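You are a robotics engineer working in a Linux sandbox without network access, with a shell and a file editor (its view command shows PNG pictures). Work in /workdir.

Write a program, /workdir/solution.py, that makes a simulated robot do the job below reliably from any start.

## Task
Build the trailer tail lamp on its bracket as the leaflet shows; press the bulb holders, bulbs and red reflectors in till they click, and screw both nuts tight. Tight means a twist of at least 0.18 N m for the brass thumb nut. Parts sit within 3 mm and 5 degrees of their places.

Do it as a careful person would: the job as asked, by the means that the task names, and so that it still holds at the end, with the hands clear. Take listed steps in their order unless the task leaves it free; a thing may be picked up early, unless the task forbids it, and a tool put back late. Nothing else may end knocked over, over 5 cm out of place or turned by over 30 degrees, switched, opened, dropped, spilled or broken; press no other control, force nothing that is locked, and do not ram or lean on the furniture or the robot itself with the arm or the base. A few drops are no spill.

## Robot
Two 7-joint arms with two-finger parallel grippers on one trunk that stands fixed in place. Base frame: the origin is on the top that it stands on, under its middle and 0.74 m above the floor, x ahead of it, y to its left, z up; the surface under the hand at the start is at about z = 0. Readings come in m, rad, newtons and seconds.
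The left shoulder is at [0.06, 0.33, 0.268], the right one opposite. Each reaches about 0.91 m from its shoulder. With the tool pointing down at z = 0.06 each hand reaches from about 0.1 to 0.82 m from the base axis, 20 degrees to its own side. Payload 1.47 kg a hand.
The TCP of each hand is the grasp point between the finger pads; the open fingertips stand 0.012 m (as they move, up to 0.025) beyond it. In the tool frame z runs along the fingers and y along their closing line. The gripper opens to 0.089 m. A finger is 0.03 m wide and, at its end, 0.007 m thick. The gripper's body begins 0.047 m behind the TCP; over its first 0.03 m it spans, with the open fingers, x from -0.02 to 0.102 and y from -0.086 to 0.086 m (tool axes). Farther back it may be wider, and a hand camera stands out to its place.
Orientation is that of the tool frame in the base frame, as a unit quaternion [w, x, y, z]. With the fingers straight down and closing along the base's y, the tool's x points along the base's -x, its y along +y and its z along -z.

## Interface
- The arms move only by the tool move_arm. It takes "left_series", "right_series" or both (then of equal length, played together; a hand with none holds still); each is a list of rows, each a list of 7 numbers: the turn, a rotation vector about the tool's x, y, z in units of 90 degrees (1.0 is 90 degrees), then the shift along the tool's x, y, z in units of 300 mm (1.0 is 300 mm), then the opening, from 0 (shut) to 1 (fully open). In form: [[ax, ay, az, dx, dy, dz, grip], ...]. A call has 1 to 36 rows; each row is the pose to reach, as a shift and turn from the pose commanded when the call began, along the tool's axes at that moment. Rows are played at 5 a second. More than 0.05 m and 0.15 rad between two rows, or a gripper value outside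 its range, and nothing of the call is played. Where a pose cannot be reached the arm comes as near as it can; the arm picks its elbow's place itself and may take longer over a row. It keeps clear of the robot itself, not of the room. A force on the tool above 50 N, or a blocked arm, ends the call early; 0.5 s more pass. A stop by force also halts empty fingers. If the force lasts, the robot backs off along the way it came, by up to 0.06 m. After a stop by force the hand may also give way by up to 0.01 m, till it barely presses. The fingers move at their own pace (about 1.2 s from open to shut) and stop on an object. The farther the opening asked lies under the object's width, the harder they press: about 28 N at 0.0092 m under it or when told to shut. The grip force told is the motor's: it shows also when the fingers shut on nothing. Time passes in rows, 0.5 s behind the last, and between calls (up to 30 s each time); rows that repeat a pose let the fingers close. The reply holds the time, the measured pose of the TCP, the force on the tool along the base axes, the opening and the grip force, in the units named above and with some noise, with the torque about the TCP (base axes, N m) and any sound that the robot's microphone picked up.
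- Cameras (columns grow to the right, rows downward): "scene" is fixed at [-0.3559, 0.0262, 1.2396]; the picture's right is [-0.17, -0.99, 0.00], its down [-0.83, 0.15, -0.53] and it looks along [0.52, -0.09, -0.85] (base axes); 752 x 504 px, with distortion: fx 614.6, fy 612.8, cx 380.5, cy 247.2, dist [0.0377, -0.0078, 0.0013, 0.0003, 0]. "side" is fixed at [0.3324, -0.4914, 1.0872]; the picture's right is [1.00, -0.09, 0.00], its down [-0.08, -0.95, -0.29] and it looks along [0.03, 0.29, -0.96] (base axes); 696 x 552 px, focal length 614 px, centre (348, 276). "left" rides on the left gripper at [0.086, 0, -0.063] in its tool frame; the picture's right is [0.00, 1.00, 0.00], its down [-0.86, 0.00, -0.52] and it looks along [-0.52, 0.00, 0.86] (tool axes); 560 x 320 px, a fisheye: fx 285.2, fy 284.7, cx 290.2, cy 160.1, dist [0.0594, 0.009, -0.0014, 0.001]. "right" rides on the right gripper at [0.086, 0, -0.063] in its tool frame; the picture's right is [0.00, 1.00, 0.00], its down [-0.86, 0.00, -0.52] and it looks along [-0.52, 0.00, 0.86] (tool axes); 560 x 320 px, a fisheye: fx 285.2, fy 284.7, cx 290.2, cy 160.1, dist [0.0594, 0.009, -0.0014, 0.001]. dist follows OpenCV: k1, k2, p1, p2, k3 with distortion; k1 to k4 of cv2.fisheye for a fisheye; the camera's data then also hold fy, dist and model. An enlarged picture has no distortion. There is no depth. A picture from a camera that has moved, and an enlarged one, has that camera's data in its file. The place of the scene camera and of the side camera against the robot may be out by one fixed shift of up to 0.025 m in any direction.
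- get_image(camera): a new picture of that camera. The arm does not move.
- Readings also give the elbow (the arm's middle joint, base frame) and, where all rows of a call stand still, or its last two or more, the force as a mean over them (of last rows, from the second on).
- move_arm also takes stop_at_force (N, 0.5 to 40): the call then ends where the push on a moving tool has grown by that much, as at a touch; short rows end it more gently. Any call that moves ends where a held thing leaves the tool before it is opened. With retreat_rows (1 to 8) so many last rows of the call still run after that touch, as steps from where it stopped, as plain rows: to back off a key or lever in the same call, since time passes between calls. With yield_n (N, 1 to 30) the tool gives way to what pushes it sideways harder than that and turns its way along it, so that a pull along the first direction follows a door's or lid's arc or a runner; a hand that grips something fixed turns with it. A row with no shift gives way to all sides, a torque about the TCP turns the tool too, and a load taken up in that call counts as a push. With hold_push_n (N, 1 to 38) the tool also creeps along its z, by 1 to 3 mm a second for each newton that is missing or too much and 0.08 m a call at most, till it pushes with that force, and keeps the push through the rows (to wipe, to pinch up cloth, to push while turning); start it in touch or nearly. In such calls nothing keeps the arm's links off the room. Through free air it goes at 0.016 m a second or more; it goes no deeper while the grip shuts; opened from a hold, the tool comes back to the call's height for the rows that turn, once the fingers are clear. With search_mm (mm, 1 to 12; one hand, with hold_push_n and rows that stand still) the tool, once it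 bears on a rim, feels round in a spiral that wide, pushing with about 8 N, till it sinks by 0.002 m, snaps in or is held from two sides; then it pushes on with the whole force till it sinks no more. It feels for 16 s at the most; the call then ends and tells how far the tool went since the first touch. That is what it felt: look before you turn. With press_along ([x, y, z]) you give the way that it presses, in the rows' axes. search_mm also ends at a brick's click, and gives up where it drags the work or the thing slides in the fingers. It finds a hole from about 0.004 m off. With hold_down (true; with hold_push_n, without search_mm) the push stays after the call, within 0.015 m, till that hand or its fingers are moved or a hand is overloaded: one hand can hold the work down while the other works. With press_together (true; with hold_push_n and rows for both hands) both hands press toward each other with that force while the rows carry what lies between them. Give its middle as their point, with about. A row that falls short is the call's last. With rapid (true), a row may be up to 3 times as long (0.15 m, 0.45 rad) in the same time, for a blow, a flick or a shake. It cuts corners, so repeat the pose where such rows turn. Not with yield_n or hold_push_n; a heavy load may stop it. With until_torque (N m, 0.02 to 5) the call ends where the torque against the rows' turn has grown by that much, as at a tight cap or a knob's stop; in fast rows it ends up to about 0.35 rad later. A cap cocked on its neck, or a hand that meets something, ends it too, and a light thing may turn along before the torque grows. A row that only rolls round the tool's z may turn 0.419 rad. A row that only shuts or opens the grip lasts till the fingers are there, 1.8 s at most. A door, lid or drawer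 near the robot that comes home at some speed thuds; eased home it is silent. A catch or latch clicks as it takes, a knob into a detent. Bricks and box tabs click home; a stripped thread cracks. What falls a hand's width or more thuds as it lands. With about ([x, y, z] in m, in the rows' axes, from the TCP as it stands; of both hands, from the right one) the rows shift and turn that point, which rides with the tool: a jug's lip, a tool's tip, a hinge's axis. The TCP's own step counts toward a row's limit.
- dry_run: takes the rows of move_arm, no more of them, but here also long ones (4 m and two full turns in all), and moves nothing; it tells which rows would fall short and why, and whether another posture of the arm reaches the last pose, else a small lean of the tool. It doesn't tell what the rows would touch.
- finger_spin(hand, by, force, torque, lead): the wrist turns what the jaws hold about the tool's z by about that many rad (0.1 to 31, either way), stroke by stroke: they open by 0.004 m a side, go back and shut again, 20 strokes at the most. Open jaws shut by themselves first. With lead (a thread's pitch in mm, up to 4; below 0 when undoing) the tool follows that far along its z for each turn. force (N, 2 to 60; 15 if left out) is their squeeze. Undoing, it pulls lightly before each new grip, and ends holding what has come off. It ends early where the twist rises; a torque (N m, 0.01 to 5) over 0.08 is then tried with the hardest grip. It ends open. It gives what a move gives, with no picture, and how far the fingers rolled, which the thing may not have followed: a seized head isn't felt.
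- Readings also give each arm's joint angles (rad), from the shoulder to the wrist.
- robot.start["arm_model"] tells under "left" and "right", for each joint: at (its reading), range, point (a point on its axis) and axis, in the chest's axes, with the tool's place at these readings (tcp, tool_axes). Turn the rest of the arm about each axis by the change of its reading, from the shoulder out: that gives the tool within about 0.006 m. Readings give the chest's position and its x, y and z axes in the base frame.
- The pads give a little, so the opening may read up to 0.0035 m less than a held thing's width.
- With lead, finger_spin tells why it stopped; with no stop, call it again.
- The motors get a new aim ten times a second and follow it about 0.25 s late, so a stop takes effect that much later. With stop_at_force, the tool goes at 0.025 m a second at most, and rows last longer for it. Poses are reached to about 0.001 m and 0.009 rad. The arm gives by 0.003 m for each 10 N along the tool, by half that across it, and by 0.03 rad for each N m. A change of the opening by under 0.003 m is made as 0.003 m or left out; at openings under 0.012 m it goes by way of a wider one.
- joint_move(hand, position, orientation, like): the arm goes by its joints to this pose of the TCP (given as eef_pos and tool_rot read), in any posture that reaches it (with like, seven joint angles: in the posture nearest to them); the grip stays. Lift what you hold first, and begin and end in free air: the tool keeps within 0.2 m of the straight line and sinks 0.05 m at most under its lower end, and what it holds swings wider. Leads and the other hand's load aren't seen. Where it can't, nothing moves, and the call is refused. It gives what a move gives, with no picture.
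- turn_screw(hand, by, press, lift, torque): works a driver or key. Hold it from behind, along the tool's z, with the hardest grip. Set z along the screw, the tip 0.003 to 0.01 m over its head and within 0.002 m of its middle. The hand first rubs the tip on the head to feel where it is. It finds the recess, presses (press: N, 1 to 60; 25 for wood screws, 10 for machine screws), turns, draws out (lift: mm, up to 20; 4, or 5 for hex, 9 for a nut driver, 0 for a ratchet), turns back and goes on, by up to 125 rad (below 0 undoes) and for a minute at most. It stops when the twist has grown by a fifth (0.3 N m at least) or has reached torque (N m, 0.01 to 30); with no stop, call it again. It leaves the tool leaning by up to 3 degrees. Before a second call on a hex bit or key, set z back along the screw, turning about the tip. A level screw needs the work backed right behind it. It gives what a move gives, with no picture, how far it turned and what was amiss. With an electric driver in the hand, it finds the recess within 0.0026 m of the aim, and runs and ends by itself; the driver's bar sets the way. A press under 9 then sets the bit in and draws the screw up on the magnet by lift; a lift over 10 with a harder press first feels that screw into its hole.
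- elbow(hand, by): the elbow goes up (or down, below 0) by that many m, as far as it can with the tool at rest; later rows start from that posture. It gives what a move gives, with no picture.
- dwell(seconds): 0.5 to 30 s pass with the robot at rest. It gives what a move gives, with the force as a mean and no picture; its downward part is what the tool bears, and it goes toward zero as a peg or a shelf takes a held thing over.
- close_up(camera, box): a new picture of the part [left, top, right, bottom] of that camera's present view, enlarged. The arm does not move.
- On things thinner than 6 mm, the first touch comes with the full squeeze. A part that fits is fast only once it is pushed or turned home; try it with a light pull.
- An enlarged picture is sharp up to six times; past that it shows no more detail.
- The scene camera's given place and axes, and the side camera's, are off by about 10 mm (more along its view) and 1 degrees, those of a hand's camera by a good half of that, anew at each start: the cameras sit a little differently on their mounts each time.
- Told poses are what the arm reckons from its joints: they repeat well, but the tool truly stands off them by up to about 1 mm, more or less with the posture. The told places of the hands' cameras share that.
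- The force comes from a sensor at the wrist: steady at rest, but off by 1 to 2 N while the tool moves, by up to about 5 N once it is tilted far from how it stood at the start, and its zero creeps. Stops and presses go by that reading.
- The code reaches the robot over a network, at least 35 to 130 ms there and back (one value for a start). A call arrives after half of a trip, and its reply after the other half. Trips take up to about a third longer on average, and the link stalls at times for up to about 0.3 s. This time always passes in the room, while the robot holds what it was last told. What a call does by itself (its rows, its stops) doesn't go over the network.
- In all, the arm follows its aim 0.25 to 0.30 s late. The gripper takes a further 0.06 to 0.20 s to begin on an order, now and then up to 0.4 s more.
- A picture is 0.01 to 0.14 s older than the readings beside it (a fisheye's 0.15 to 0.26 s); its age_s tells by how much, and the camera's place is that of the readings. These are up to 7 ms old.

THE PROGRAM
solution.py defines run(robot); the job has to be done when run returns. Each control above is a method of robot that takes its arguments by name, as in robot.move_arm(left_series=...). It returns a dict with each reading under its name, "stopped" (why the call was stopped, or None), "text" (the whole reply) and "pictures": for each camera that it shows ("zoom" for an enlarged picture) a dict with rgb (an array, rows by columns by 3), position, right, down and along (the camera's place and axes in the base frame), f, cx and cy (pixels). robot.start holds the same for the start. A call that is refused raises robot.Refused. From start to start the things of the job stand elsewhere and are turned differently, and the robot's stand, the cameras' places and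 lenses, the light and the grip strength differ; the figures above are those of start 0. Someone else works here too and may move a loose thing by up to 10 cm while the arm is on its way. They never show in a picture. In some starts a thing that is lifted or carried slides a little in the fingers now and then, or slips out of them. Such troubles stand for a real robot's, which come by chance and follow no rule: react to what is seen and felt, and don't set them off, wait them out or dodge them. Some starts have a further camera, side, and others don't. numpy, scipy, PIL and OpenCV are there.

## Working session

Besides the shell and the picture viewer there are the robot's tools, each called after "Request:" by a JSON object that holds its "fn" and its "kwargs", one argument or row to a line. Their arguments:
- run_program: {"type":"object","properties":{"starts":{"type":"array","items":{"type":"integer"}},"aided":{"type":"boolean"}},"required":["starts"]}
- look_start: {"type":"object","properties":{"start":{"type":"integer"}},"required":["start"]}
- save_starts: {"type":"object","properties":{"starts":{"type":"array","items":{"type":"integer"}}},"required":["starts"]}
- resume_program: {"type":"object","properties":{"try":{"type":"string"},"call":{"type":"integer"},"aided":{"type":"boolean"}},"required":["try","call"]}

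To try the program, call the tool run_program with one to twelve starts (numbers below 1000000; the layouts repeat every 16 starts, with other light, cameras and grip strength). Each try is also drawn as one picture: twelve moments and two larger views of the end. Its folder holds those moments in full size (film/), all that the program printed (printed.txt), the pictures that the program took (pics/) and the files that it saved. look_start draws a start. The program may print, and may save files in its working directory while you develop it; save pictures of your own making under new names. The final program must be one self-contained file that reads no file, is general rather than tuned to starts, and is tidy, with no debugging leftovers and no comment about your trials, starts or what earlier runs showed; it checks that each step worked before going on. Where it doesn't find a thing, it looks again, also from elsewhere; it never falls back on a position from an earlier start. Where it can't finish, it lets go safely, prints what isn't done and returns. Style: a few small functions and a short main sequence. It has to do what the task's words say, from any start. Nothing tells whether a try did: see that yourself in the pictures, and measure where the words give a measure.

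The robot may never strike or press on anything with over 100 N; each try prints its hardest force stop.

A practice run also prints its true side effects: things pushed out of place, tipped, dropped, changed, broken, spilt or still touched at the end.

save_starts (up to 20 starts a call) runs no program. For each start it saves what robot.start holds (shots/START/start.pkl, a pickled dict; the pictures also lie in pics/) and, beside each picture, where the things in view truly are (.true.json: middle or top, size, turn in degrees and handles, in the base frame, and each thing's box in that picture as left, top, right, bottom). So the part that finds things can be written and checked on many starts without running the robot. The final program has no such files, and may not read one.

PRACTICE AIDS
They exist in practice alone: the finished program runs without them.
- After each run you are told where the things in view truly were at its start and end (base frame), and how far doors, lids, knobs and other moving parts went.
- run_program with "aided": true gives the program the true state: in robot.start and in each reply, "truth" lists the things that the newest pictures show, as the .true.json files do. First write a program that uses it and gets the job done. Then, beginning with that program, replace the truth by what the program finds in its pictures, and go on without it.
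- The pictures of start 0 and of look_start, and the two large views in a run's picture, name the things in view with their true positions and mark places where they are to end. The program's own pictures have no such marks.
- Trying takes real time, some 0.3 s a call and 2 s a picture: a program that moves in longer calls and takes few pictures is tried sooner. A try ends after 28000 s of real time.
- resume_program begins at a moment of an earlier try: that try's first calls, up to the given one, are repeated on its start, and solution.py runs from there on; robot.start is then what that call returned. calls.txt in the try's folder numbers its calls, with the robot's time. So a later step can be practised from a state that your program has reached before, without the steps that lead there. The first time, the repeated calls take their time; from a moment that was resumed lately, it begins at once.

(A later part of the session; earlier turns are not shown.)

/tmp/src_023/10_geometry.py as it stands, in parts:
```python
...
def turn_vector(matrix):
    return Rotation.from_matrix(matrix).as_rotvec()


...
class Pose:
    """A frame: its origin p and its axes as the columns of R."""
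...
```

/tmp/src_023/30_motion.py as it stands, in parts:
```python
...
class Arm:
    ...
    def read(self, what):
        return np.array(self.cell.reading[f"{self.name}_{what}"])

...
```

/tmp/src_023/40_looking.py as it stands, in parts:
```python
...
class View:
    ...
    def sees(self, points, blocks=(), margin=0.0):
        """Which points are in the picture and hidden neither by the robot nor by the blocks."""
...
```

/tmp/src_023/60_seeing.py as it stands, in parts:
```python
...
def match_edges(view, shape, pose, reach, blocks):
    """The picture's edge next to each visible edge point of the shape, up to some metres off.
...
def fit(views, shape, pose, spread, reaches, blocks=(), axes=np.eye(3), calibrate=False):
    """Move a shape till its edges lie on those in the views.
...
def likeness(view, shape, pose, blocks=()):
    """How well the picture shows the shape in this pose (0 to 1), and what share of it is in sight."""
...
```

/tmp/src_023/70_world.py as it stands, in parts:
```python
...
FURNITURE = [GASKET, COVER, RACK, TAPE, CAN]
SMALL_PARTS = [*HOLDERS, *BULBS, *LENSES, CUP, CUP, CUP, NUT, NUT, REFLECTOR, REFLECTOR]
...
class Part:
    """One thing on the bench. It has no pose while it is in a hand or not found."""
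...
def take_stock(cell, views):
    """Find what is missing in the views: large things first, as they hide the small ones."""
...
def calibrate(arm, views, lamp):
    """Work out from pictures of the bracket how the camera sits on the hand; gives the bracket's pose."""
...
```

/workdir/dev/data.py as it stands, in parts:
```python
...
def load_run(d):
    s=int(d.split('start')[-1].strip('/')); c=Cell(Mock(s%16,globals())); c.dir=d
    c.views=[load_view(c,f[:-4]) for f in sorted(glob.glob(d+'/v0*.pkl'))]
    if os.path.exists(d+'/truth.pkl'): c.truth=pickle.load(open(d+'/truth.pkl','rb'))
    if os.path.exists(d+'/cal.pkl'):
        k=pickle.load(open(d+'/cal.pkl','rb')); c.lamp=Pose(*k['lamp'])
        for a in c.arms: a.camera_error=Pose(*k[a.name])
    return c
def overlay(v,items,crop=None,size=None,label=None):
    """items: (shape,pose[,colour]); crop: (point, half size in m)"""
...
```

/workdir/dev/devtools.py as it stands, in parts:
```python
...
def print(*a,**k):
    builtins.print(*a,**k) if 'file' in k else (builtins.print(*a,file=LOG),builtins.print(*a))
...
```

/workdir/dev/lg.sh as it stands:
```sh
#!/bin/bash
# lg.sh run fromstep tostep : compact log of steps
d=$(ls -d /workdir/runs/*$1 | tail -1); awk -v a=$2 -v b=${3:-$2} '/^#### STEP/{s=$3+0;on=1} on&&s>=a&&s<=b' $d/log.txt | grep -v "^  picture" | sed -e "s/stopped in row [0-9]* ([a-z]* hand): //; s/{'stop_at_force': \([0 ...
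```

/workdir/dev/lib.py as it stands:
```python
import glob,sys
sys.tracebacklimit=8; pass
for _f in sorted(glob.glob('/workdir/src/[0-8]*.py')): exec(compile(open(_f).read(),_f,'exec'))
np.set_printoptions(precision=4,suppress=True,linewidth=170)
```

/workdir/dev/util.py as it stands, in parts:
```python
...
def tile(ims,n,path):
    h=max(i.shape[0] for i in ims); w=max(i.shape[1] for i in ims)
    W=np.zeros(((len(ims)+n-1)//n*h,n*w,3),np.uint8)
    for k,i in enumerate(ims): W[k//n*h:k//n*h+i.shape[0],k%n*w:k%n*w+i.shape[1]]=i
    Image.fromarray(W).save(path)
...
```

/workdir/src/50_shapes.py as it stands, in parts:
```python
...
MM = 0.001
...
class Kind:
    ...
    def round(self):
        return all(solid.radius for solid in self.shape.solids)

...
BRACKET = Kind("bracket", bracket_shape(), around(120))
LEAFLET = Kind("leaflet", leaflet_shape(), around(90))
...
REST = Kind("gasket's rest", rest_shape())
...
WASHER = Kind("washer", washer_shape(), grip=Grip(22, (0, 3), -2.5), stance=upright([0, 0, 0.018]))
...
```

```bash
cd /workdir/runs; for s in 68 73; do echo "== $s"; tail -15 023_start$s/printed.txt | cut -c1-300; tail -12 023_start$s/log.txt | cut -c1-260; tail -3 023_start$s/calls.txt | cut -c1-200; done; echo == 65; cat 023_start65/log.txt | cut -c1-330
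```

```text
== 68
  [51] 81s joint r  p[0.3526,0.2378,0.2105] F[0.0,0.2,-0.2] w0.0888 
  picture v0053
  [54] 86s joint r  p[0.3156,0.1848,0.2104] F[0.0,0.3,0.1] w0.0888 
  picture v0056
  [57] 91s joint r  p[0.0471,-0.161,0.32] F[-0.2,0.1,0.0] w0.0888 
  picture v0059
  [60] 95s joint r  p[0.2742,-0.1736,0.3202] F[-0.3,-0.1,0.0] w0.0888 
  picture v0062
  [63] 99s joint r  p[0.5128,-0.2077,0.3193] F[-0.3,0.0,0.0] w0.0888 
  picture v0065
calibrate: left [ 0.3703  0.1994 -0.    ] yaw-1.572 tilt0.000 err [0.     0.0016 0.0116] [ 0.004  -0.0001 -0.0044]
calibrate: right [0.3705 0.1997 0.    ] yaw-1.572 tilt0.000 err [ 0.0013 -0.0063  0.003 ] [-0.006   0.0048  0.0079]
63 98.6 s joint_move
64 99.8 s dwell
65 99.9 s close_up
== 73
the nut slipped out of the fingers; trying again
  [569] 987s joint r  p[0.3776,0.216,0.1496] F[0.7,0.5,1.2] w0.0 stopped (right hand): the held thing left the tool
the nut slipped out of the fingers; trying again
  [570] 989s move_ l  p[0.3288,0.4763,0.6926] F[0.1,-1.2,-1.1] w0.0 
  [571] 990s move_ r  p[0.3756,0.2161,0.1658] F[-0.4,0.7,0.1] w0.0 
  [572] 992s joint r  p[0.3985,0.1804,0.2196] F[-0.8,1.1,-0.3] w0.0 
  picture v0574
take_stock: missing nut | hunches 
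  [575] 1001s joint r  p[0.3423,0.1958,0.2194] F[-0.5,0.8,0.1] w0.0 
  picture v0577
take_stock: missing nut | hunches 
  [578] 1009s joint r  p[0.3437,0.1091,0.2198] F[-0.1,0.9,-0.1] w0.0 
  picture v0580
572 1008.8 s joint_move
573 1009.9 s dwell
574 1010.0 s close_up
== 65
  [1] 3s joint l  p[0.3031,0.2126,0.4393] F[0.0,0.4,-0.1] w0.089 
  [2] 7s joint r  p[0.3029,-0.213,0.4403] F[-0.2,-0.6,0.2] w0.089 
  picture v0004
  picture v0006
  [7] 15s joint l  p[0.3285,0.4773,0.6925] F[0.0,0.2,0.0] w0.089 
  [8] 18s joint r  p[0.328,-0.4775,0.6923] F[-1.0,-1.4,0.8] w0.089 
  [9] 20s joint l  p[0.487,0.2303,0.583] F[-0.2,0.0,0.2] w0.089 
  [10] 22s joint l  p[0.376,-0.0967,0.4345] F[-0.1,0.2,-0.1] w0.089 
  [11] 24s joint l  p[0.236,-0.2517,0.2112] F[-0.1,0.2,-0.1] w0.089 
  picture v0013
  [14] joint_move REFUSED it found no way there; nothing moved {'position': [0.202, -0.207, 0.21], 'like': [1.312, 0.3, 0.0, 1.709, 0.0, 1.133, 2.807]}
  [15] 27s joint l  p[0.2183,-0.2298,0.2114] F[-0.1,-0.1,0.4] w0.089 
  [16] joint_move REFUSED it found no way there; nothing moved {'position': [0.202, -0.207, 0.21], 'like': [1.312, 0.3, 0.0, 1.709, 0.0, 1.133, 2.807]}
  [17] 28s joint l  p[0.2102,-0.2193,0.211] F[-0.3,0.1,0.0] w0.089 
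  [18] joint_move REFUSED it found no way there; nothing moved {'position': [0.202, -0.207, 0.21], 'like': [1.312, 0.3, 0.0, 1.709, 0.0, 1.133, 2.807]}
  [19] 30s joint l  p[0.2065,-0.2132,0.2111] F[0.0,-0.1,0.0] w0.089 
  [20] joint_move REFUSED it found no way there; nothing moved {'position': [0.202, -0.207, 0.21], 'like': [1.312, 0.3, 0.0, 1.709, 0.0, 1.133, 2.807]}
  [21] 31s move_ l  p[0.2043,-0.2095,0.2108] F[-0.2,-0.2,0.2] w0.089 left hand out of reach,approached as far as the arm can: row 2 (row 2: the arm would meet the other arm; short by 0.003 m and 0.087 rad)
survey raised Trouble: the left arm cannot get there
Stopped: the left arm cannot get there. Not fitted: gasket, orange holder, red holder, white holder, cup, cup, cup, orange bulb, red bulb, white bulb, orange lens, red lens, white lens, cover, washer, washer, nut, nut, reflector, reflector.
  [22] 33s joint l  p[0.4192,0.0395,0.4766] F[-0.4,0.0,0.2] w0.089 
  [23] 36s joint l  p[0.3288,0.4766,0.6926] F[-0.2,0.3,0.2] w0.089 
```

```bash
cd /workdir/runs; for s in 67 76; do echo == $s; grep -v "close {" 023_start$s/log.txt | cut -c1-200 | head -70; done
```

```text
== 67
  [1] 3s joint r  p[0.3032,-0.2131,0.4397] F[0.1,-0.3,-0.4] w0.0887 
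  [2] 7s joint l  p[0.3033,0.213,0.4398] F[-0.4,0.4,0.0] w0.0887 
  picture v0004
  picture v0006
  [7] 15s joint l  p[0.3288,0.4771,0.6925] F[-0.7,0.6,0.6] w0.0887 
  [8] 17s joint r  p[0.3604,-0.2694,0.6917] F[-0.1,-0.6,-0.3] w0.0887 
  [9] 19s joint l  p[0.4087,0.1675,0.2102] F[-0.7,0.5,0.4] w0.0887 
  picture v0011
  [12] 23s joint l  p[0.3754,0.2123,0.2102] F[-0.3,0.5,0.3] w0.0887 
  picture v0014
  [15] 29s joint l  p[0.3751,0.1381,0.21] F[-0.3,0.6,0.3] w0.0887 
  picture v0017
  [18] 33s joint l  p[0.48,0.6182,0.3193] F[-0.1,0.2,0.1] w0.0887 
  picture v0020
  [21] 36s joint l  p[0.6281,0.4374,0.3201] F[-0.1,-0.1,0.1] w0.0887 
  picture v0023
  [24] 39s joint l  p[0.6906,0.4214,0.2668] F[0.0,0.9,0.1] w0.0887 
  picture v0026
  [27] 43s joint l  p[0.3602,0.5007,0.3207] F[-0.2,0.7,0.1] w0.0887 
  picture v0029
  [30] 47s joint l  p[0.509,0.3839,0.3197] F[-0.3,0.7,0.4] w0.0887 
  picture v0032
  [33] 50s joint l  p[0.5708,0.291,0.3201] F[-0.2,0.3,0.1] w0.0887 
  picture v0035
  [36] joint_move REFUSED it found no way there; nothing moved {'position': [0.134, 0.275, 0.32], 'like': [0.643, -1.38, 0.0, 2.597, 0.0, 1.925, 0.643]}
  [37] 54s joint l  p[0.3213,0.2312,0.3943] F[-0.3,0.9,0.3] w0.0887 
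  [38] joint_move REFUSED it found no way there; nothing moved {'position': [0.134, 0.275, 0.32], 'like': [0.643, -1.38, 0.0, 2.597, 0.0, 1.925, 0.643]}
  [39] 56s joint l  p[0.2129,0.2465,0.373] F[-0.4,1.0,0.4] w0.0887 
  [40] joint_move REFUSED it found no way there; nothing moved {'position': [0.134, 0.275, 0.32], 'like': [0.643, -1.38, 0.0, 2.597, 0.0, 1.925, 0.643]}
  [41] 58s joint l  p[0.1684,0.2604,0.3499] F[0.1,0.4,0.1] w0.0887 
  [42] joint_move REFUSED it found no way there; nothing moved {'position': [0.134, 0.275, 0.32], 'like': [0.643, -1.38, 0.0, 2.597, 0.0, 1.925, 0.643]}
  [43] 59s move_ l  p[0.1341,0.275,0.3198] F[0.0,0.7,0.3] w0.0887 
  picture v0045
  [46] 63s joint l  p[0.2381,0.17,0.3209] F[-0.4,0.4,-0.2] w0.0887 
  picture v0048
  [49] 68s joint l  p[-0.0996,0.1537,0.5354] F[0.0,0.6,-0.3] w0.0887 
  [50] 72s joint l  p[-0.233,0.1131,0.3203] F[-0.4,0.5,0.3] w0.0887 
  picture v0052
  [53] 75s joint l  p[-0.1824,0.185,0.4557] F[0.1,0.8,0.0] w0.0887 
  [54] 78s joint l  p[0.0841,0.2047,0.4404] F[-0.4,0.8,0.5] w0.0887 
  [55] 80s joint l  p[0.3283,0.4775,0.6923] F[-0.3,0.5,-0.2] w0.0887 
  [56] 83s joint r  p[0.4089,0.168,0.2111] F[0.2,-0.3,-0.3] w0.0887 
  picture v0058
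  [59] 87s joint r  p[0.3757,0.2128,0.2112] F[0.2,-0.2,-0.2] w0.0887 
  picture v0061
  [62] 91s joint r  p[0.3393,0.1594,0.2119] F[0.3,-0.1,0.0] w0.0887 
  picture v0064
  [65] 96s joint r  p[0.3001,0.0528,0.3192] F[0.2,0.1,-0.3] w0.0887 
  picture v0067
  [68] 100s joint r  p[0.0756,-0.0463,0.3201] F[0.0,0.1,-0.4] w0.0887 
  picture v0070
  [71] 104s joint r  p[0.2237,-0.2261,0.3196] F[-0.1,-0.3,-0.2] w0.0887 
  picture v0073
calibrate raised Trouble: the left camera does not agree with itself on the bracket
survey raised Trouble: the left camera does not agree with itself on the bracket
Stopped: the left camera does not agree with itself on the bracket. Not fitted: gasket, orange holder, red holder, white holder, cup, cup, cup, orange bulb, red bulb, white bulb, orange lens, red lens
  [74] 108s joint r  p[0.3598,-0.269,0.6926] F[0.0,-0.8,-0.3] w0.0887 
== 76
  [1] 3s joint r  p[0.303,-0.2126,0.4397] F[0.3,0.3,0.8] w0.0887 
  [2] 7s joint l  p[0.3035,0.2127,0.44] F[0.2,0.1,-0.3] w0.0887 
  picture v0004
  picture v0006
  [7] 16s joint l  p[0.3284,0.4773,0.6923] F[-0.2,-0.1,-0.6] w0.0887 
  [8] 18s joint r  p[0.3597,-0.2691,0.6924] F[0.1,-0.1,0.5] w0.0887 
  [9] 20s joint l  p[0.4103,0.1641,0.2103] F[0.2,-0.3,-0.3] w0.0887 
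  picture v0011
  [12] 24s joint l  p[0.3771,0.2093,0.2099] F[0.4,0.0,-0.3] w0.0887 
  picture v0014
  [15] 30s joint l  p[0.3776,0.1347,0.2103] F[-0.2,-0.1,0.0] w0.0887 
  picture v0017
  [18] 35s joint l  p[0.4841,0.6145,0.3201] F[-0.1,-0.2,0.0] w0.0887 
  picture v0020
  [21] 38s joint l  p[0.6291,0.4346,0.3202] F[-0.2,-0.1,-0.2] w0.0887 
  picture v0023
  [24] 43s joint l  p[0.6927,0.4148,0.2662] F[-0.1,-0.2,-0.1] w0.0887 
  picture v0026
  [27] 47s joint l  p[0.3645,0.4979,0.32] F[0.0,-0.2,-0.4] w0.0887 
  picture v0029
  [30] 51s joint l  p[0.5103,0.38,0.3199] F[0.4,-0.6,-0.4] w0.0887 
  picture v0032
  [33] 55s joint l  p[0.5721,0.2854,0.3197] F[0.2,-0.2,-0.2] w0.0887 
  picture v0035
  [36] 60s joint l  p[0.1361,0.2735,0.3201] F[-0.2,-0.2,-0.3] w0.0887 
  picture v0038
  [39] 64s joint l  p[0.2396,0.1675,0.3203] F[0.5,0.1,-0.1] w0.0887 
  picture v0041
  [42] 71s joint l  p[-0.0031,0.1201,0.4208] F[0.1,-0.1,0.0] w0.0887 
  [43] 72s joint l  p[-0.2168,0.2043,0.5553] F[0.1,-0.4,-0.4] w0.0887 
  [44] 74s joint l  p[-0.2433,0.0703,0.3199] F[0.2,-0.1,-0.4] w0.0887 
  picture v0046
  [47] 78s joint l  p[-0.1485,0.1735,0.4708] F[0.2,-0.4,-0.3] w0.0887 
  [48] 80s joint l  p[0.0938,0.0737,0.6285] F[0.1,-0.2,-0.4] w0.0887 
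  [49] 83s joint l  p[0.3017,0.2861,0.7577] F[0.1,-0.3,-0.4] w0.0887 
  [50] 85s joint l  p[0.3285,0.4765,0.6916] F[0.1,-0.5,-0.4] w0.0887 
  [51] 87s joint r  p[0.4096,0.1793,0.2093] F[-0.1,0.0,0.1] w0.0887 
  picture v0053
  [54] 90s joint r  p[0.3766,0.2089,0.2099] F[-0.1,-0.2,0.5] w0.0887 
  picture v0056
  [57] 95s joint r  p[0.3405,0.155,0.2102] F[-0.2,-0.4,0.2] w0.0887 
  picture v0059
  [60] 99s joint r  p[0.3009,0.0491,0.3197] F[0.0,-0.2,0.1] w0.0887 
  picture v0062
  [63] 104s joint r  p[0.0762,-0.0478,0.32] F[0.0,-0.1,0.3] w0.0887 
  picture v0065
  [66] 108s joint r  p[0.2218,-0.229,0.3194] F[0.0,0.1,0.1] w0.0887 
  picture v0068
calibrate raised Trouble: the left camera does not agree with itself on the bracket
survey raised Trouble: the left camera does not agree with itself on the bracket
Stopped: the left camera does not agree with itself on the bracket. Not fitted: gasket, orange holder, red holder, white holder, cup, cup, cup, orange bulb, red bulb, white bulb, orange lens, red lens
  [69] 112s joint r  p[0.3596,-0.2692,0.693] F[0.2,0.0,0.5] w0.0887 
```

```bash
cd /workdir/dev; export OMP_NUM_THREADS=1 OPENBLAS_NUM_THREADS=1; cat ../runs/023_start68/printed.txt | head; ls -la --time-style=full-iso ../runs/023_start68/{log.txt,v0065.png,calls.txt,film.png} ../runs/023_start73/{log.txt,v0577.png,v0580.png,calls.txt}; grep -h "take_stock" ../runs/023_start*/log.txt | grep cpu | sed 's/.*\[//' | tr '\n' ' '; cat > t45.py <<'E'
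exec(open('data.py').read()); import resource,time,faulthandler; faulthandler.enable()
c=load_run('/workdir/runs/023_start68'); d=c.views[-1].d; lamp=Pose(*d['lamp']); c.lamp=lamp
c.parts=[Part(BRACKET, lamp)] + [Part(kind) for kind in [LEAFLET, REST, *FURNITURE, *SMALL_PARTS, WASHER, WASHER]]
mem=lambda: resource.getrusage(0).ru_maxrss//1024
print('loaded',mem(),[v.rgb.shape for v in c.views][:3],len(c.views))
l,r=(calibrate(a,c.views,lamp) for a in c.arms); c.lamp=c.parts[0].pose=l; t=time.time()
_r=recognise
def recognise(*a): _r(*a); print('rec',round(time.time()-t),mem(),flush=True)
take_stock(c,c.views); print([str(p) for p in c.parts if not p.pose])
E
timeout 500 python3 t45.py; free -m; nproc
```

```text
-rw-r--r-- 1 agent agent    1212 1970-01-01 00:00:00.000000000 +0000 ../runs/023_start68/calls.txt
-rw-r--r-- 1 agent agent 1640884 1970-01-01 00:00:00.000000000 +0000 ../runs/023_start68/film.png
-rw-r--r-- 1 agent agent    2286 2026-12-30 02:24:12.156330030 +0000 ../runs/023_start68/log.txt
-rw-r--r-- 1 agent agent  449584 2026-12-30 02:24:10.396329946 +0000 ../runs/023_start68/v0065.png
-rw-r--r-- 1 agent agent   11824 1970-01-01 00:00:00.000000000 +0000 ../runs/023_start73/calls.txt
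-rw-r--r-- 1 agent agent   46612 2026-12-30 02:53:04.840412863 +0000 ../runs/023_start73/log.txt
-rw-r--r-- 1 agent agent  367836 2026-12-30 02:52:17.432410597 +0000 ../runs/023_start73/v0577.png
-rw-r--r-- 1 agent agent  395232 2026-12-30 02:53:03.100412780 +0000 ../runs/023_start73/v0580.png
71s cpu] 66s cpu] 72s cpu] 74s cpu] 69s cpu] 68s cpu] 67s cpu] 68s cpu] loaded 375 [(560, 560, 3), (560, 560, 3), (560, 560, 3)] 20
rec 2 425
rec 21 592
rec 21 592
rec 58 592
['orange bulb']
               total        used        free      shared  buff/cache   available
Mem:            3984         361        3189          13         662        3623
Swap:              0           0           0
1
```

```bash
cd /workdir/dev; export OMP_NUM_THREADS=1 OPENBLAS_NUM_THREADS=1; cat > t46.py <<'E'
exec(open('data.py').read()); import sys
ims=[]
for s in (67,76):
    c=load_run(f'/workdir/runs/023_start{s}'); lamp=Pose(*c.views[-1].d['lamp']); print(s,lamp.p,lamp.yaw); shape=BRACKET.shape
    for arm in c.arms:
        views=[v for v in c.views if v.arm is arm and v.sees(lamp@shape.skin).mean()>.4]
        L=fit(views, shape, lamp, [0.02, 0.02, 1e-4, 1e-4, 1e-4, 0.05], np.array([12, 12, 8, 8, 5, 5, 3, 2, 1, 0.6, 0.6]) * MM, calibrate=True)
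        print(arm.name,L.p.round(4),round(L.yaw,4),arm.camera_error.p.round(4),turn_vector(arm.camera_error.R).round(4),[(v.name,*np.round(likeness(v,shape,L),2).tolist(),round(match_edges(v,shape,L,.001,())[2].mean(),2).item()) for v in views])
        if arm.name=='left': ims+=[cv2.resize(overlay(v,[(shape,L)]),None,None,.6,.6,cv2.INTER_AREA) for v in views[:6]]
Image.fromarray(tile(ims,3)).save('/tmp/a.png')
E
timeout 500 python3 t46.py; cat util.py
```

```text
67 [ 0.3867  0.1613 -0.    ] -2.357148248010896
left [0.3954 0.1631 0.    ] -2.3459 [-0.0106 -0.0002  0.004 ] [ 0.0125  0.0121 -0.0083] [('v0006', 0.78, 1.0, 0.78), ('v0011', 0.78, 1.0, 0.78), ('v0014', 0.07, 0.97, 0.27), ('v0017', 0.45, 1.0, 0.5), ('v0032', 0.06, 1.0, 0.22), ('v0035', 0.06, 0.91, 0.24), ('v0048', 0.04, 0.72, 0.17)]
right [ 0.3951  0.1616 -0.    ] -2.335 [-0.002  -0.006   0.0023] [-0.0012  0.0169 -0.009 ] [('v0004', 0.73, 1.0, 0.73), ('v0058', 0.44, 0.99, 0.51), ('v0061', 0.66, 0.99, 0.69), ('v0064', 0.04, 0.99, 0.15), ('v0067', 0.92, 0.68, 0.92)]
76 [0.3882 0.1575 0.    ] -2.3636905280074645
left [ 0.3944  0.1642 -0.    ] -2.3552 [-0.0068 -0.0013  0.007 ] [ 0.0034 -0.0052 -0.0081] [('v0006', 0.78, 1.0, 0.78), ('v0011', 0.83, 1.0, 0.83), ('v0014', 0.06, 0.96, 0.24), ('v0017', 0.51, 0.99, 0.51), ('v0032', 0.05, 1.0, 0.19), ('v0035', 0.06, 0.9, 0.25), ('v0041', 0.06, 0.69, 0.26)]
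right [ 0.3901  0.1495 -0.    ] -2.357 [0.0027 0.0001 0.0038] [-0.0032  0.0018  0.0156] [('v0004', 0.16, 1.0, 0.52), ('v0053', 0.29, 0.98, 0.49), ('v0056', 0.33, 0.99, 0.56), ('v0059', 0.33, 0.97, 0.57), ('v0062', 0.29, 0.7, 0.49)]
import json,glob,pickle,numpy as np,cv2
from PIL import Image
def start(s): return pickle.load(open(f'/workdir/shots/{s}/start.pkl','rb'))
def truth(s):
    T={}
    for f in glob.glob(f'/workdir/shots/{s}/pics/*.true.json'):
        for t in json.load(open(f))['things']: T[(t['name'],tuple(t['centre']))]=t
    return list(T.values())
def loadpic(base):
    p=json.load(open(base+'.json'))
    for k in ('position','right','down','along','dist'):
        if k in p: p[k]=np.array(p[k])
    p['rgb']=np.array(Image.open(base+'.png').convert('RGB'))
    return p
def project(p,P):
    d=np.asarray(P,float)-p['position']
    x,y,z=d@p['right'],d@p['down'],d@p['along']
    m=p.get('model')
    if m=='fisheye':
        r=np.hypot(x,y)+1e-12; t=np.arctan2(r,z); k=p['dist']
        td=t*(1+k[0]*t**2+k[1]*t**4+k[2]*t**6+k[3]*t**8)
        u,v=x/r*td,y/r*td
    else:
        z=np.where(z>1e-3,z,1e-3)
        u,v=x/z,y/z
        if m=='radial':
            k=p['dist']; r2=np.minimum(u*u+v*v,2); s=1+k[0]*r2+k[1]*r2**2+k[4]*r2**3
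            u,v=u*s+2*k[2]*u*v+k[3]*(r2+2*u*u), v*s+k[2]*(r2+2*v*v)+2*k[3]*u*v
    return np.stack([p['f']*u+p['cx'],p.get('fy',p['f'])*v+p['cy']],-1)
def ortho(p,x0,x1,y0,y1,res,z=0):
    X,Y=np.meshgrid(np.arange(x1,x0,-res),np.arange(y1,y0,-res),indexing='ij')
    uv=project(p,np.stack([X,Y,np.full_like(X,z)],-1)).astype(np.float32)
    return cv2.remap(p['rgb'],uv[...,0],uv[...,1],cv2.INTER_LINEAR)
def tile(ims,n,path):
    h=max(i.shape[0] for i in ims); w=max(i.shape[1] for i in ims)
    W=np.zeros(((len(ims)+n-1)//n*h,n*w,3),np.uint8)
    for k,i in enumerate(ims): W[k//n*h:k//n*h+i.shape[0],k%n*w:k%n*w+i.shape[1]]=i
    Image.fromarray(W).save(path)
from scipy.spatial.transform import Rotation as Rot
np.set_printoptions(precision=4,suppress=True,linewidth=150)
def plane(p,o,ex,ey,x0,x1,y0,y1,res,grid=0.02):
    X,Y=np.meshgrid(np.arange(x0,x1,res),np.arange(y1,y0,-res))
    uv=project(p,np.array(o)+X[...,None]*np.array(ex)+Y[...,None]*np.array(ey)).astype(np.float32)
    im=cv2.remap(p['rgb'],uv[...,0],uv[...,1],cv2.INTER_CUBIC)
    if grid:
        ov=im.copy()
        for x in np.arange(np.ceil(x0/grid),x1/grid)*grid:
            c=int(round((x-x0)/res)); cv2.line(ov,(c,0),(c,9999),(0,255,0),1); cv2.putText(im,'%d'%round(x*1000),(c+1,10),0,.33,(255,0,255),1)
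        for y in np.arange(np.ceil(y0/grid),y1/grid)*grid:
            c=int(round((y1-y)/res)); cv2.line(ov,(0,c),(9999,c),(0,255,0),1); cv2.putText(im,'%d'%round(y*1000),(1,c-1),0,.33,(255,0,255),1)
        im=cv2.addWeighted(im,.75,ov,.25,0)
    return im
def pose(st,h):
    q=st[h+'_tool_rot']; return np.array(st[h+'_eef_pos']),Rot.from_quat([*q[1:],q[0]]).as_matrix()Traceback (most recent call last):
  File "/workdir/dev/t46.py", line 10, in <module>
    Image.fromarray(tile(ims,3)).save('/tmp/a.png')
                    ~~~~^^^^^^^
TypeError: tile() missing 1 required positional argument: 'path'
```

View /tmp/a.png

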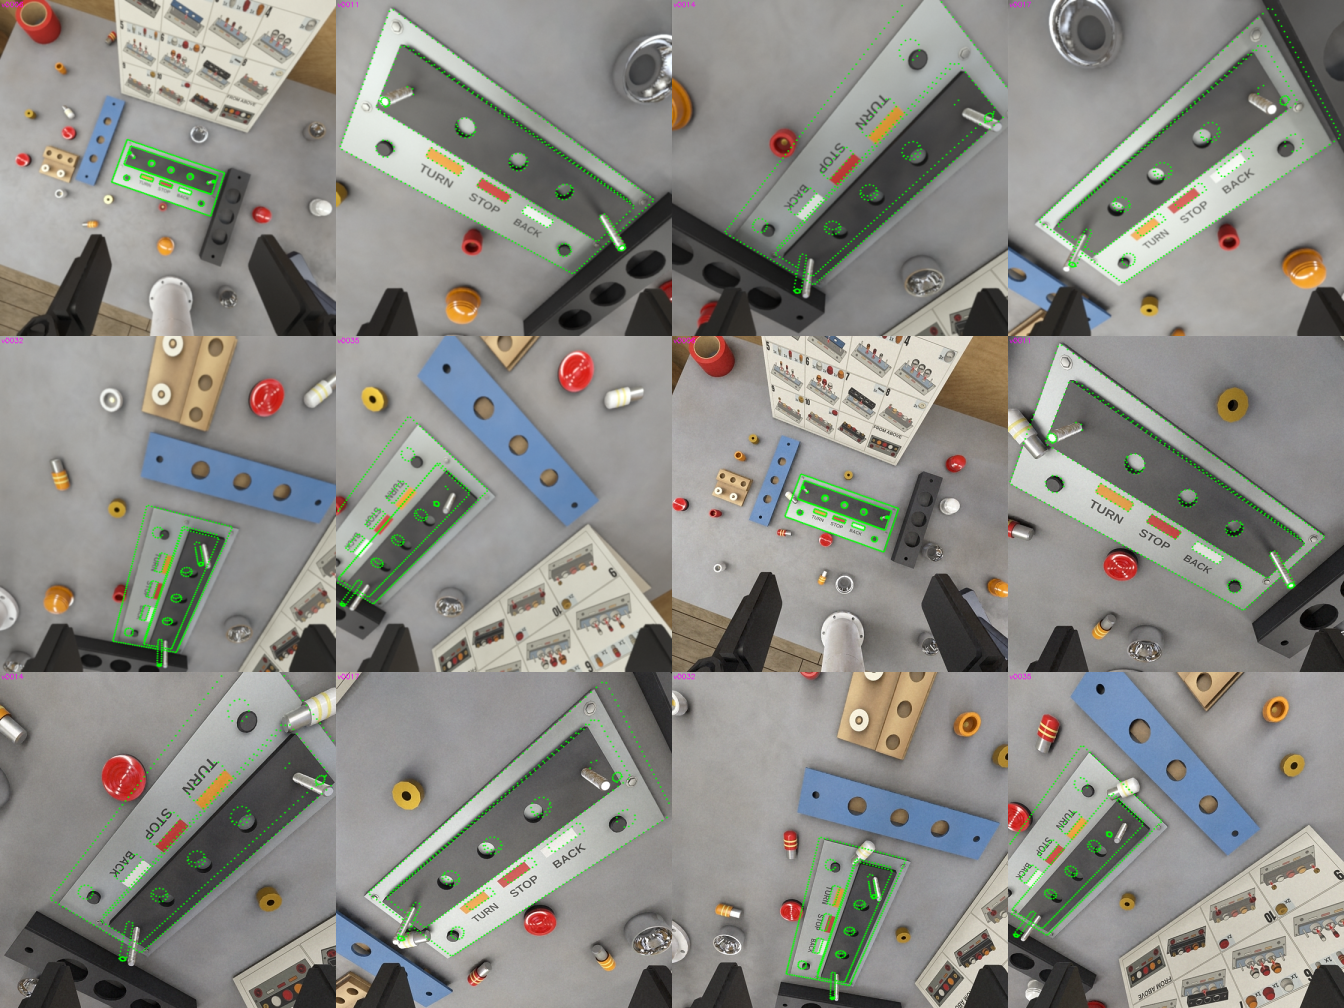

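```bash
cd /workdir/dev; python3 - <<'E'
from util import *
tile([np.array(Image.open(f'/workdir/runs/023_start73/v0{n}.png')) for n in (574,577,580)],3,'/tmp/a.png')
E
W=170 ./lg.sh 023_start74 16 17 | grep -v "^  \[.* m [lr]  p" | head -70
```

```text
#### STEP 16 nut at call 578 clock 993
plan_next: == nut FIT right cost0.1 slants .00 .00 open0.044 twist[. . .] from [.2234 .1053 .0029] to [.3707 .0702 .065 ] hold [.     .     .0289]
  [580] 1000s joint r  p[.2239,.1047,.1021] F[.0,.1,.5] w0.0444 
examine: v0582 nut .86 moved [ .6 -.1  .2] -> [.224  .1052 .0002] yaw2.356 tilt0.000
  [584] 1006s m r feel5 p[.2241,.1057,.0291] F[.1,.2,.6] w0.0444 
  [589] 1013s joint r  p[.3707,.0709,.1485] F[.3,.0,-.1] w0.0253 
check_load: v0591 shift [.  .7 .2] turn [ .    -.001  .   ] edges .73
lamp_in: shift [-.6631  .6699 -.107 ] yaw -.0009 tilt .0008
  [595] 1021s m r feel3.5 p[.3691,.0712,.1006] F[.1,.2,1.0] w0.0253 FORCE
  [596] 1025s m r {push: 7,'yield_n': 1} p[.3693,.0714,.1006] F[.4,.5,6.3] w0.0253 
  [597] 1027s m r {push: 1.5,'yield_n': 1} p[.3689,.0698,.1005] F[.5,-.4,.8] w0.0253 
  [598] 1041s m r {push: 7,s: 3} p[.3699,.0695,.0925] F[.8,.6,1.0] w0.0253 went: [.0,-.0002,-.0001] | it sank and bears again,or is held from two sides
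  [599] 1045s m r {push: 1.5,'yield_n': 1} p[.3699,.0695,.0925] F[-.8,-.8,3.2] w0.0253 
check_seat: nut {'v0603': [.32, .85, .83, .82]} (array([.3, .4, 8. ]), (0.0)) 
  [605] 1052s joint r  p[.3707,.0701,.1436] F[.1,.2,.3] w0.0345 
  [608] 1096s finge r {'by': 12.566370614359172,'lead': 1.25,'torque': .25} p[.3698,.0705,.0898] F[-.1,.0,.5] w0.0384 fingers rolled: 12.566 | strokes: 5
  [612] 1150s finge r {'by': 12.566370614359172,'lead': 1.25,'torque': .25} p[.3698,.0711,.0867] F[.0,.3,.8] w0.0384 fingers rolled: 12.566 | strokes: 5
  [616] 1204s finge r {'by': 12.566370614359172,'lead': 1.25,'torque': .25} p[.3701,.0707,.0845] F[-.3,.3,.5] w0.0384 fingers rolled: 12.566 | strokes: 5
  [619] 1217s finge r {'by': 12.566370614359172,'lead': 1.25,'torque': .25} p[.3702,.0696,.0858] F[.0,.3,.6] w0.0384 fingers rolled: .017 | strokes: 2 | stopped: the twis
check_seat: nut {'v0622': [.79, .79, .79, .12]} (array([ .4, -.8,  2.6]), (0.0)) fast
#### STEP 17 nut at call 622 clock 1220
plan_next: == nut FIT left cost0.4 slants .00 .00 open0.044 twist[. . .] from [.4882 .4285 .003 ] to [ .3708 -.1698  .065 ] hold [.     .     .0289]
  [624] 1224s joint r  p[.5496,-.226,.4469] F[.2,-.4,.8] w0.0384 
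  [625] 1226s joint r  p[.3285,-.4764,.6929] F[.4,-1.2,-.1] w0.0384 
  [626] 1228s joint l  p[.4884,.4286,.1014] F[-.6,-.3,.4] w0.0444 
examine: v0628 nut .20 moved [-1.1  1.3  .1] -> [.4871 .4298 .0001] yaw-0.785 tilt0.000
take_stock: missing nut | hunches 
  [629] 1232s joint l  p[.5088,.393,.2201] F[-.7,-.3,.2] w0.0444 
take_stock: missing  | hunches 
plan_next: == nut FIT left cost0.1 slants .00 .00 open0.044 twist[. . .] from [.4881 .4294 .0011] to [ .3708 -.1698  .065 ] hold [.     .     .0289]
  [633] 1236s joint l  p[.488,.4296,.1002] F[-.5,-.2,.3] w0.0444 
examine: v0635 nut .84 moved [-1.3  .2  .2] -> [.4867 .4295 .0002] yaw-0.524 tilt0.000
  [639] 1243s m l feel5 p[.4862,.4297,.0288] F[-.7,-.2,.5] w0.0444 
the nut slipped out of the fingers; trying again
  [646] 1250s joint l  p[.523,.409,.2196] F[-.5,-.2,.3] w0.0 
take_stock: missing nut | hunches 
  [649] 1255s joint l  p[.5075,.4663,.2202] F[-.5,-.2,.4] w0.0 
take_stock: missing  | hunches 
plan_next: == nut FIT left cost0.3 slants .00 .00 open0.044 twist[. . .] from [.4882 .4283 .001 ] to [ .3708 -.1698  .065 ] hold [.     .     .0289]
  [653] 1260s joint l  p[.4884,.4285,.0992] F[-.8,-.3,.4] w0.0437 
examine: v0655 nut .83 moved [-.5 -.6  .2] -> [.4878 .4278 .0002] yaw0.785 tilt0.000
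  [659] 1267s m l feel5 p[.488,.4284,.0292] F[-.6,-.1,.3] w0.0437 
  [664] 1275s joint l  p[.3715,-.1694,.1494] F[-.6,-.2,-.3] w0.0255 
check_load: v0666 shift [ .  -.7  . ] turn [ .    -.001  .   ] edges .16
lamp_in: shift [ .373  -.0837 -.0551] yaw .0008 tilt .0003
  [668] 1280s m l feel3.5 p[.3703,-.1697,.099] F[-.8,.2,.6] w0.0255 FORCE
  [669] 1284s m l {push: 7,'yield_n': 1} p[.3689,-.1687,.0912] F[-1.0,-.6,7.1] w0.0253 
  [670] 1286s m l {push: 1.5,'yield_n': 1} p[.3689,-.1687,.0912] F[-.4,-1.0,1.0] w0.0253 
check_seat: nut {'v0674': [.36, .81, .79, .77]} (array([-.4, -.6,  8.8]), (0.0)) 
  [676] 1292s joint l  p[.3705,-.1695,.1434] F[-.7,.0,.2] w0.0345 
  [681] 1338s finge l {'by': 12.566370614359172,'lead': 1.25,'torque': .25} p[.3711,-.1703,.0911] F[-.6,.0,.4] w0.0384 fingers rolled: 12.566 | strokes: 5
  [685] 1392s finge l {'by': 12.566370614359172,'lead': 1.25,'torque': .25} p[.3701,-.1702,.0892] F[-.6,.1,.3] w0.0384 fingers rolled: 12.566 | strokes: 5
  [689] 1445s finge l {'by': 12.566370614359172,'lead': 1.25,'torque': .25} p[.3706,-.1707,.0872] F[-.6,.2,.1] w0.0384 fingers rolled: 12.566 | strokes: 5
  [693] 1468s finge l {'by': 12.566370614359172,'lead': 1.25,'torque': .25} p[.3698,-.1702,.0864] F[-.7,.0,.5] w0.0384 fingers rolled: .017 | strokes: 2 | stopped: the tw
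check_seat: nut {'v0696': [.8, .81, .81, .19]} (array([ .2, -.2,  1.9]), (0.0)) fast
```

View /tmp/a.png

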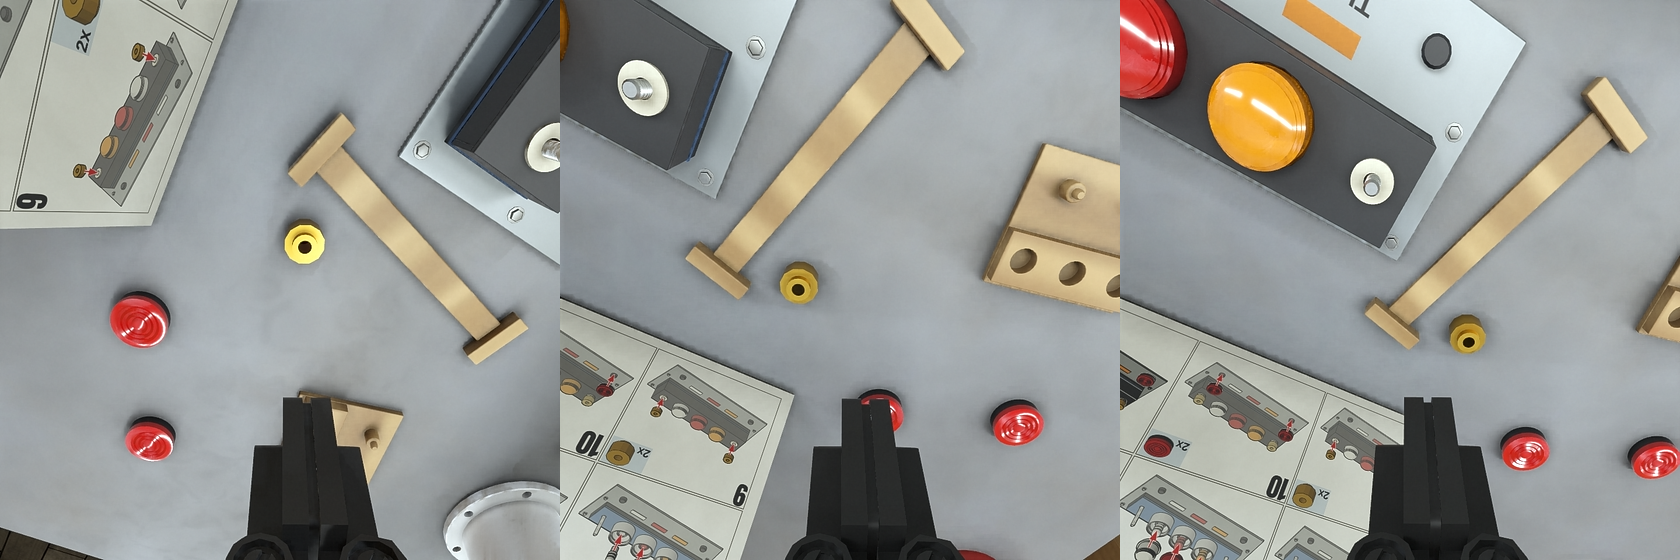

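```bash
cd /workdir/dev; grep -B7 -A2 "slipped" ../runs/023_start74/log.txt | cut -c1-200; for s in 64 79; do echo == $s; grep -B9 -A4 "cannot get there" ../runs/023_start$s/log.txt | grep -v picture| cut -c1-280; done; for s in 64 70 77 74; do echo == $s; grep -B9 -A9 "did not close" ../runs/023_start$s/log.txt | grep -v "picture\|m.* [lr]  p.*w0.04" | cut -c1-200; done
```

```text
  [637] 1239s move_ l  p[0.4877,0.4291,0.0793] F[-0.8,-0.2,0.3] w0.0444 
  [638] 1240s move_ l  p[0.4861,0.43,0.079] F[-0.6,-0.1,0.4] w0.0444 
  [639] 1243s move_ l {'stop_at_force': 5} p[0.4862,0.4297,0.0288] F[-0.7,-0.2,0.5] w0.0444 
  [640] 1243s move_ l  p[0.4874,0.4292,0.0288] F[-0.7,-0.1,0.5] w0.0444 
  [641] 1244s move_ l  p[0.4868,0.4299,0.0296] F[-0.7,-0.1,0.3] w0.0444 
  [642] 1246s move_ l  p[0.4867,0.4294,0.0294] F[-0.9,-0.1,0.5] w0.026 
  [643] 1247s move_ l  p[0.4872,0.4296,0.0892] F[-0.6,-0.1,0.3] w0.0 stopped in row 4 (left hand): the held thing left the tool
the nut slipped out of the fingers; trying again
  [644] 1248s move_ l  p[0.4879,0.4291,0.0995] F[-0.5,-0.1,0.4] w0.0 
  [645] 1249s move_ r  p[0.3285,-0.4764,0.6929] F[0.3,-1.4,-0.2] w0.0384 
== 64
  [174] 309s joint l  p[0.5318,0.0558,0.4524] F[0.5,0.1,0.3] w0.0123 
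  [175] 311s joint l  p[0.3642,0.3001,0.693] F[0.2,0.0,0.4] w0.0123 
  [176] 315s joint r  p[0.4332,-0.1567,0.4583] F[-0.1,-0.1,-0.2] w0.0423 
  [177] 316s joint r  p[0.1703,0.0236,0.2308] F[0.1,0.3,0.6] w0.0423 
  [178] joint_move REFUSED it found no way there; nothing moved {'position': [-0.036, 0.102, 0.11], 'like': [0.943, 0.596, 1.0, 1.873, -0.452, 1.376, 0.315]}
  [179] 318s joint r  p[0.0839,0.0794,0.1781] F[-0.2,-0.1,0.4] w0.0423 
  [180] joint_move REFUSED it found no way there; nothing moved {'position': [-0.036, 0.102, 0.11], 'like': [0.943, 0.596, 1.0, 1.873, -0.452, 1.376, 0.315]}
  [181] joint_move REFUSED it found no way there; nothing moved {'position': [0.027, 0.096, 0.146], 'like': [0.807, 0.427, 0.988, 1.921, -0.37, 1.4, 0.121]}
  [182] 319s move_ r  p[0.0594,0.0863,0.1651] F[-0.1,0.3,0.3] w0.0423 right hand out of reach,approached as far as the arm can: row 2 (row 2: the arm would meet the other arm; short by 0.017 m and 0.0 rad)
the right arm cannot get there; trying again
  [183] 320s move_ l  p[0.3644,0.2992,0.6919] F[0.4,0.4,0.0] w0.0123 
  [184] 321s move_ r  p[0.0597,0.0857,0.1744] F[0.0,-0.2,-0.1] w0.0423 right hand out of reach,approached as far as the arm can: row 2 (row 2: the arm would meet the other arm; short by 0.01 m and 0.0 rad)
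  [185] 322s move_ r  p[0.0597,0.0858,0.1744] F[-0.1,0.2,0.2] w0.0423 right hand out of reach,approached as far as the arm can: row 1 (row 1: the arm would meet the other arm; short by 0.01 m and 0.0 rad)
  [186] 322s move_ r  p[0.0597,0.0858,0.1744] F[0.0,0.0,0.1] w0.0423 right hand out of reach,approached as far as the arm can: row 1 (row 1: the arm would meet the other arm; short by 0.01 m and 0.0 rad)
== 79
  [473] 837s move_ r  p[-0.0034,0.1579,0.1071] F[-0.2,0.5,0.3] w0.0609 
examine: v0475 white lens 0.93 moved [-0.1 -0.2  0.5] -> [-0.0128  0.1607  0.0005] yaw2.880 tilt0.000
  [476] 840s move_ r  p[-0.0064,0.1581,0.0871] F[0.2,0.7,-0.6] w0.0609 
  [477] 840s move_ r  p[-0.0071,0.1604,0.0877] F[-0.2,0.7,-0.1] w0.0609 
  [478] 841s move_ r  p[-0.0066,0.159,0.088] F[0.6,0.7,-0.3] w0.0609 
  [479] 844s move_ r {'stop_at_force': 5} p[-0.0159,0.1616,0.0392] F[0.6,1.4,-0.1] w0.0609 
  [480] 846s move_ r  p[-0.0163,0.1617,0.039] F[0.5,1.2,0.2] w0.0423 
  [481] 847s move_ r  p[-0.0155,0.1615,0.0702] F[0.5,1.2,-1.1] w0.0423 right hand out of reach,approached as far as the arm can: row 3 (row 3: the arm would meet the other arm; short by 0.014 m and 0.0 rad)
the right arm cannot get there; trying again
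  [482] 849s move_ l  p[0.3282,0.4765,0.6926] F[0.5,-0.4,0.2] w0.0519 
  [483] 850s move_ r  p[-0.003,0.1581,0.1063] F[0.2,1.0,-0.7] w0.0423 
  [484] 853s joint r  p[0.044,0.1192,0.1636] F[0.1,1.0,-0.6] w0.0423 
  [485] joint_move REFUSED it found no way there; nothing moved {'position': [-0.016, 0.162, 0.098], 'like': [0.695, 0.418, 1.0, 2.177, -0.261, 0.68, -1.039]}
== 64
plan_next: == red holder FIT left cost0.1 slants 0.00 0.00 open0.042 twist[0. 0. 0.] from [ 0.4483 -0.0626 -0.0006] to [ 0.4032 -0.1624  0.0115] hold [0.     0.     0.0409]
  [127] 236s joint l  p[0.4483,-0.0631,0.11] F[0.6,0.2,0.0] w0.042 
examine: v0129 red holder 0.82 moved [-0.5  0.5 -0. ] -> [ 0.4478 -0.0621 -0.    ] yaw-2.618 tilt0.000
  [131] 240s move_ l {'stop_at_force': 5} p[0.4478,-0.0624,0.0409] F[0.4,0.1,0.6] w0.042 
  [132] 242s move_ l  p[0.4478,-0.0624,0.041] F[0.4,0.3,0.5] w0.0 
the fingers did not close on the red holder; trying again
  [135] 247s move_ r  p[0.3284,-0.4769,0.6924] F[-0.1,0.1,0.5] w0.0696 
  [136] 249s joint l  p[0.4112,-0.083,0.2207] F[0.4,0.1,-0.2] w0.0423 
take_stock: missing  | hunches orange bulb 0.38 [-0.241  0.113], orange bulb 0.38 [ 0.671 -0.819], orange bulb 0.36 [-0.153  0.204], orange bulb 0.33 [ 0.064 -0.234], orange bulb 0.32 [ 0.064 -0.234]
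plan_next: == red holder FIT left cost0.3 slants 0.00 0.00 open0.042 twist[0. 0. 0.] from [ 0.4976 -0.1465 -0.0006] to [ 0.4032 -0.1624  0.0115] hold [0.     0.     0.0409]
  [140] 254s joint l  p[0.4979,-0.1466,0.1097] F[0.8,0.3,0.3] w0.0423 
== 70
plan_next: == orange holder FIT left cost0.1 slants 0.00 0.00 open0.042 twist[0. 0. 0.] from [ 0.233   0.082  -0.0022] to [ 0.2195 -0.1883  0.0115] hold [0.     0.     0.0409]
  [108] 198s joint l  p[0.233,0.0821,0.1096] F[0.1,0.3,-0.1] w0.0416 
examine: v0110 orange holder 0.79 moved [-0.3  1.  -0. ] -> [ 0.2327  0.083  -0.    ] yaw0.785 tilt0.000
  [112] 204s move_ l {'stop_at_force': 5} p[0.233,0.0828,0.0408] F[-0.4,-0.1,0.1] w0.0416 
  [113] 205s move_ l  p[0.2328,0.0832,0.0409] F[-0.2,0.3,0.3] w0.0 
the fingers did not close on the orange holder; trying again
  [116] 209s move_ r  p[0.3288,-0.4764,0.6926] F[0.2,-0.5,0.1] w0.0888 
  [117] 211s joint l  p[0.2688,0.1039,0.2214] F[-0.5,0.5,0.1] w0.0416 
take_stock: missing  | hunches orange bulb 0.33 [-0.121 -0.903], white bulb 0.35 [ 0.136 -0.096]
plan_next: == orange holder FIT left cost0.2 slants 0.00 0.00 open0.042 twist[0. 0. 0.] from [ 0.3193  0.0554 -0.0008] to [ 0.2195 -0.1883  0.0115] hold [0.     0.     0.0409]
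  [121] 216s joint l  p[0.3194,0.055,0.1103] F[-0.9,0.6,0.1] w0.0416 
== 77
  [133] 264s joint l  p[0.3285,0.4765,0.6923] F[0.7,-0.5,1.3] w0.012 
  [134] 267s joint r  p[0.5463,-0.1204,0.4442] F[0.4,0.1,0.1] w0.0416 
  [135] 269s joint r  p[0.2084,0.2079,0.11] F[0.2,0.1,0.4] w0.0416 
examine: v0137 red holder 0.79 moved [ 0.2  0.4 -0. ] -> [ 0.2085  0.2077 -0.    ] yaw-1.309 tilt0.000
  [139] 274s move_ r {'stop_at_force': 5} p[0.2086,0.2077,0.0407] F[0.3,0.1,0.6] w0.0416 
  [140] 276s move_ r  p[0.2086,0.2079,0.0408] F[0.2,0.1,0.5] w0.0 
the fingers did not close on the red holder; trying again
  [142] 279s move_ l  p[0.3285,0.4765,0.6923] F[0.7,-0.7,1.2] w0.012 
  [144] 282s joint r  p[0.2296,0.1715,0.2212] F[0.4,0.2,0.6] w0.0424 
take_stock: missing  | hunches 
plan_next: == red holder FIT right cost0.2 slants 0.00 0.00 open0.042 twist[0. 0. 0.] from [ 0.2475  0.2907 -0.0001] to [0.3699 0.1988 0.0115] hold [0.     0.     0.0409]
  [148] 287s joint r  p[0.247,0.2909,0.1105] F[0.5,-0.3,0.3] w0.0424 
== 74
examine: v0092 orange holder 0.75 moved [0.6 0.4 0. ] -> [0.4327 0.3483 0.    ] yaw0.524 tilt0.000
  [96] 182s move_ l {'stop_at_force': 5} p[0.4326,0.3481,0.0403] F[-0.2,0.3,0.1] w0.0416 
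  [99] 186s move_ l  p[0.433,0.3486,0.0408] F[-0.3,0.2,-0.2] w0.0 
the fingers did not close on the orange holder; trying again
  [102] 190s move_ r  p[0.3279,-0.4764,0.6923] F[0.2,-1.6,-0.7] w0.0697 
  [103] 192s joint l  p[0.4686,0.37,0.2205] F[-0.2,0.2,-0.2] w0.0412 
take_stock: missing  | hunches 
plan_next: == orange holder FIT left cost0.4 slants 0.00 0.00 open0.042 twist[0. 0. 0.] from [ 0.3485  0.3515 -0.0009] to [0.3708 0.0122 0.0115] hold [0.     0.     0.0409]
  [107] 197s joint l  p[0.3483,0.3518,0.1102] F[-0.1,0.2,-0.1] w0.0412 
```

```bash
cd /workdir/dev; grep "####\|trying\|WATCH" ../runs/023_start70/log.txt; W=230 ./lg.sh 023_start70 18 19 | head -120
```

```text
#### STEP 0 gasket at call 80 clock 149
#### STEP 1 orange holder at call 106 clock 192
the fingers did not close on the orange holder; trying again
#### STEP 2 red holder at call 150 clock 267
#### STEP 3 white holder at call 180 clock 318
no arm can work above the white holder; trying again
#### STEP 4 cup at call 372 clock 463
#### STEP 5 cup at call 399 clock 506
#### STEP 6 cup at call 429 clock 548
#### STEP 7 orange bulb at call 455 clock 589
#### STEP 8 red bulb at call 510 clock 695
#### STEP 9 white bulb at call 583 clock 827
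#### STEP 10 orange lens at call 663 clock 967
#### STEP 11 red lens at call 693 clock 1009
#### STEP 12 white lens at call 724 clock 1070
#### STEP 13 cover at call 756 clock 1130
#### STEP 14 washer at call 784 clock 1197
#### STEP 15 washer at call 802 clock 1230
#### STEP 16 nut at call 829 clock 1269
#### STEP 17 nut at call 884 clock 1511
WATCHDOG
```

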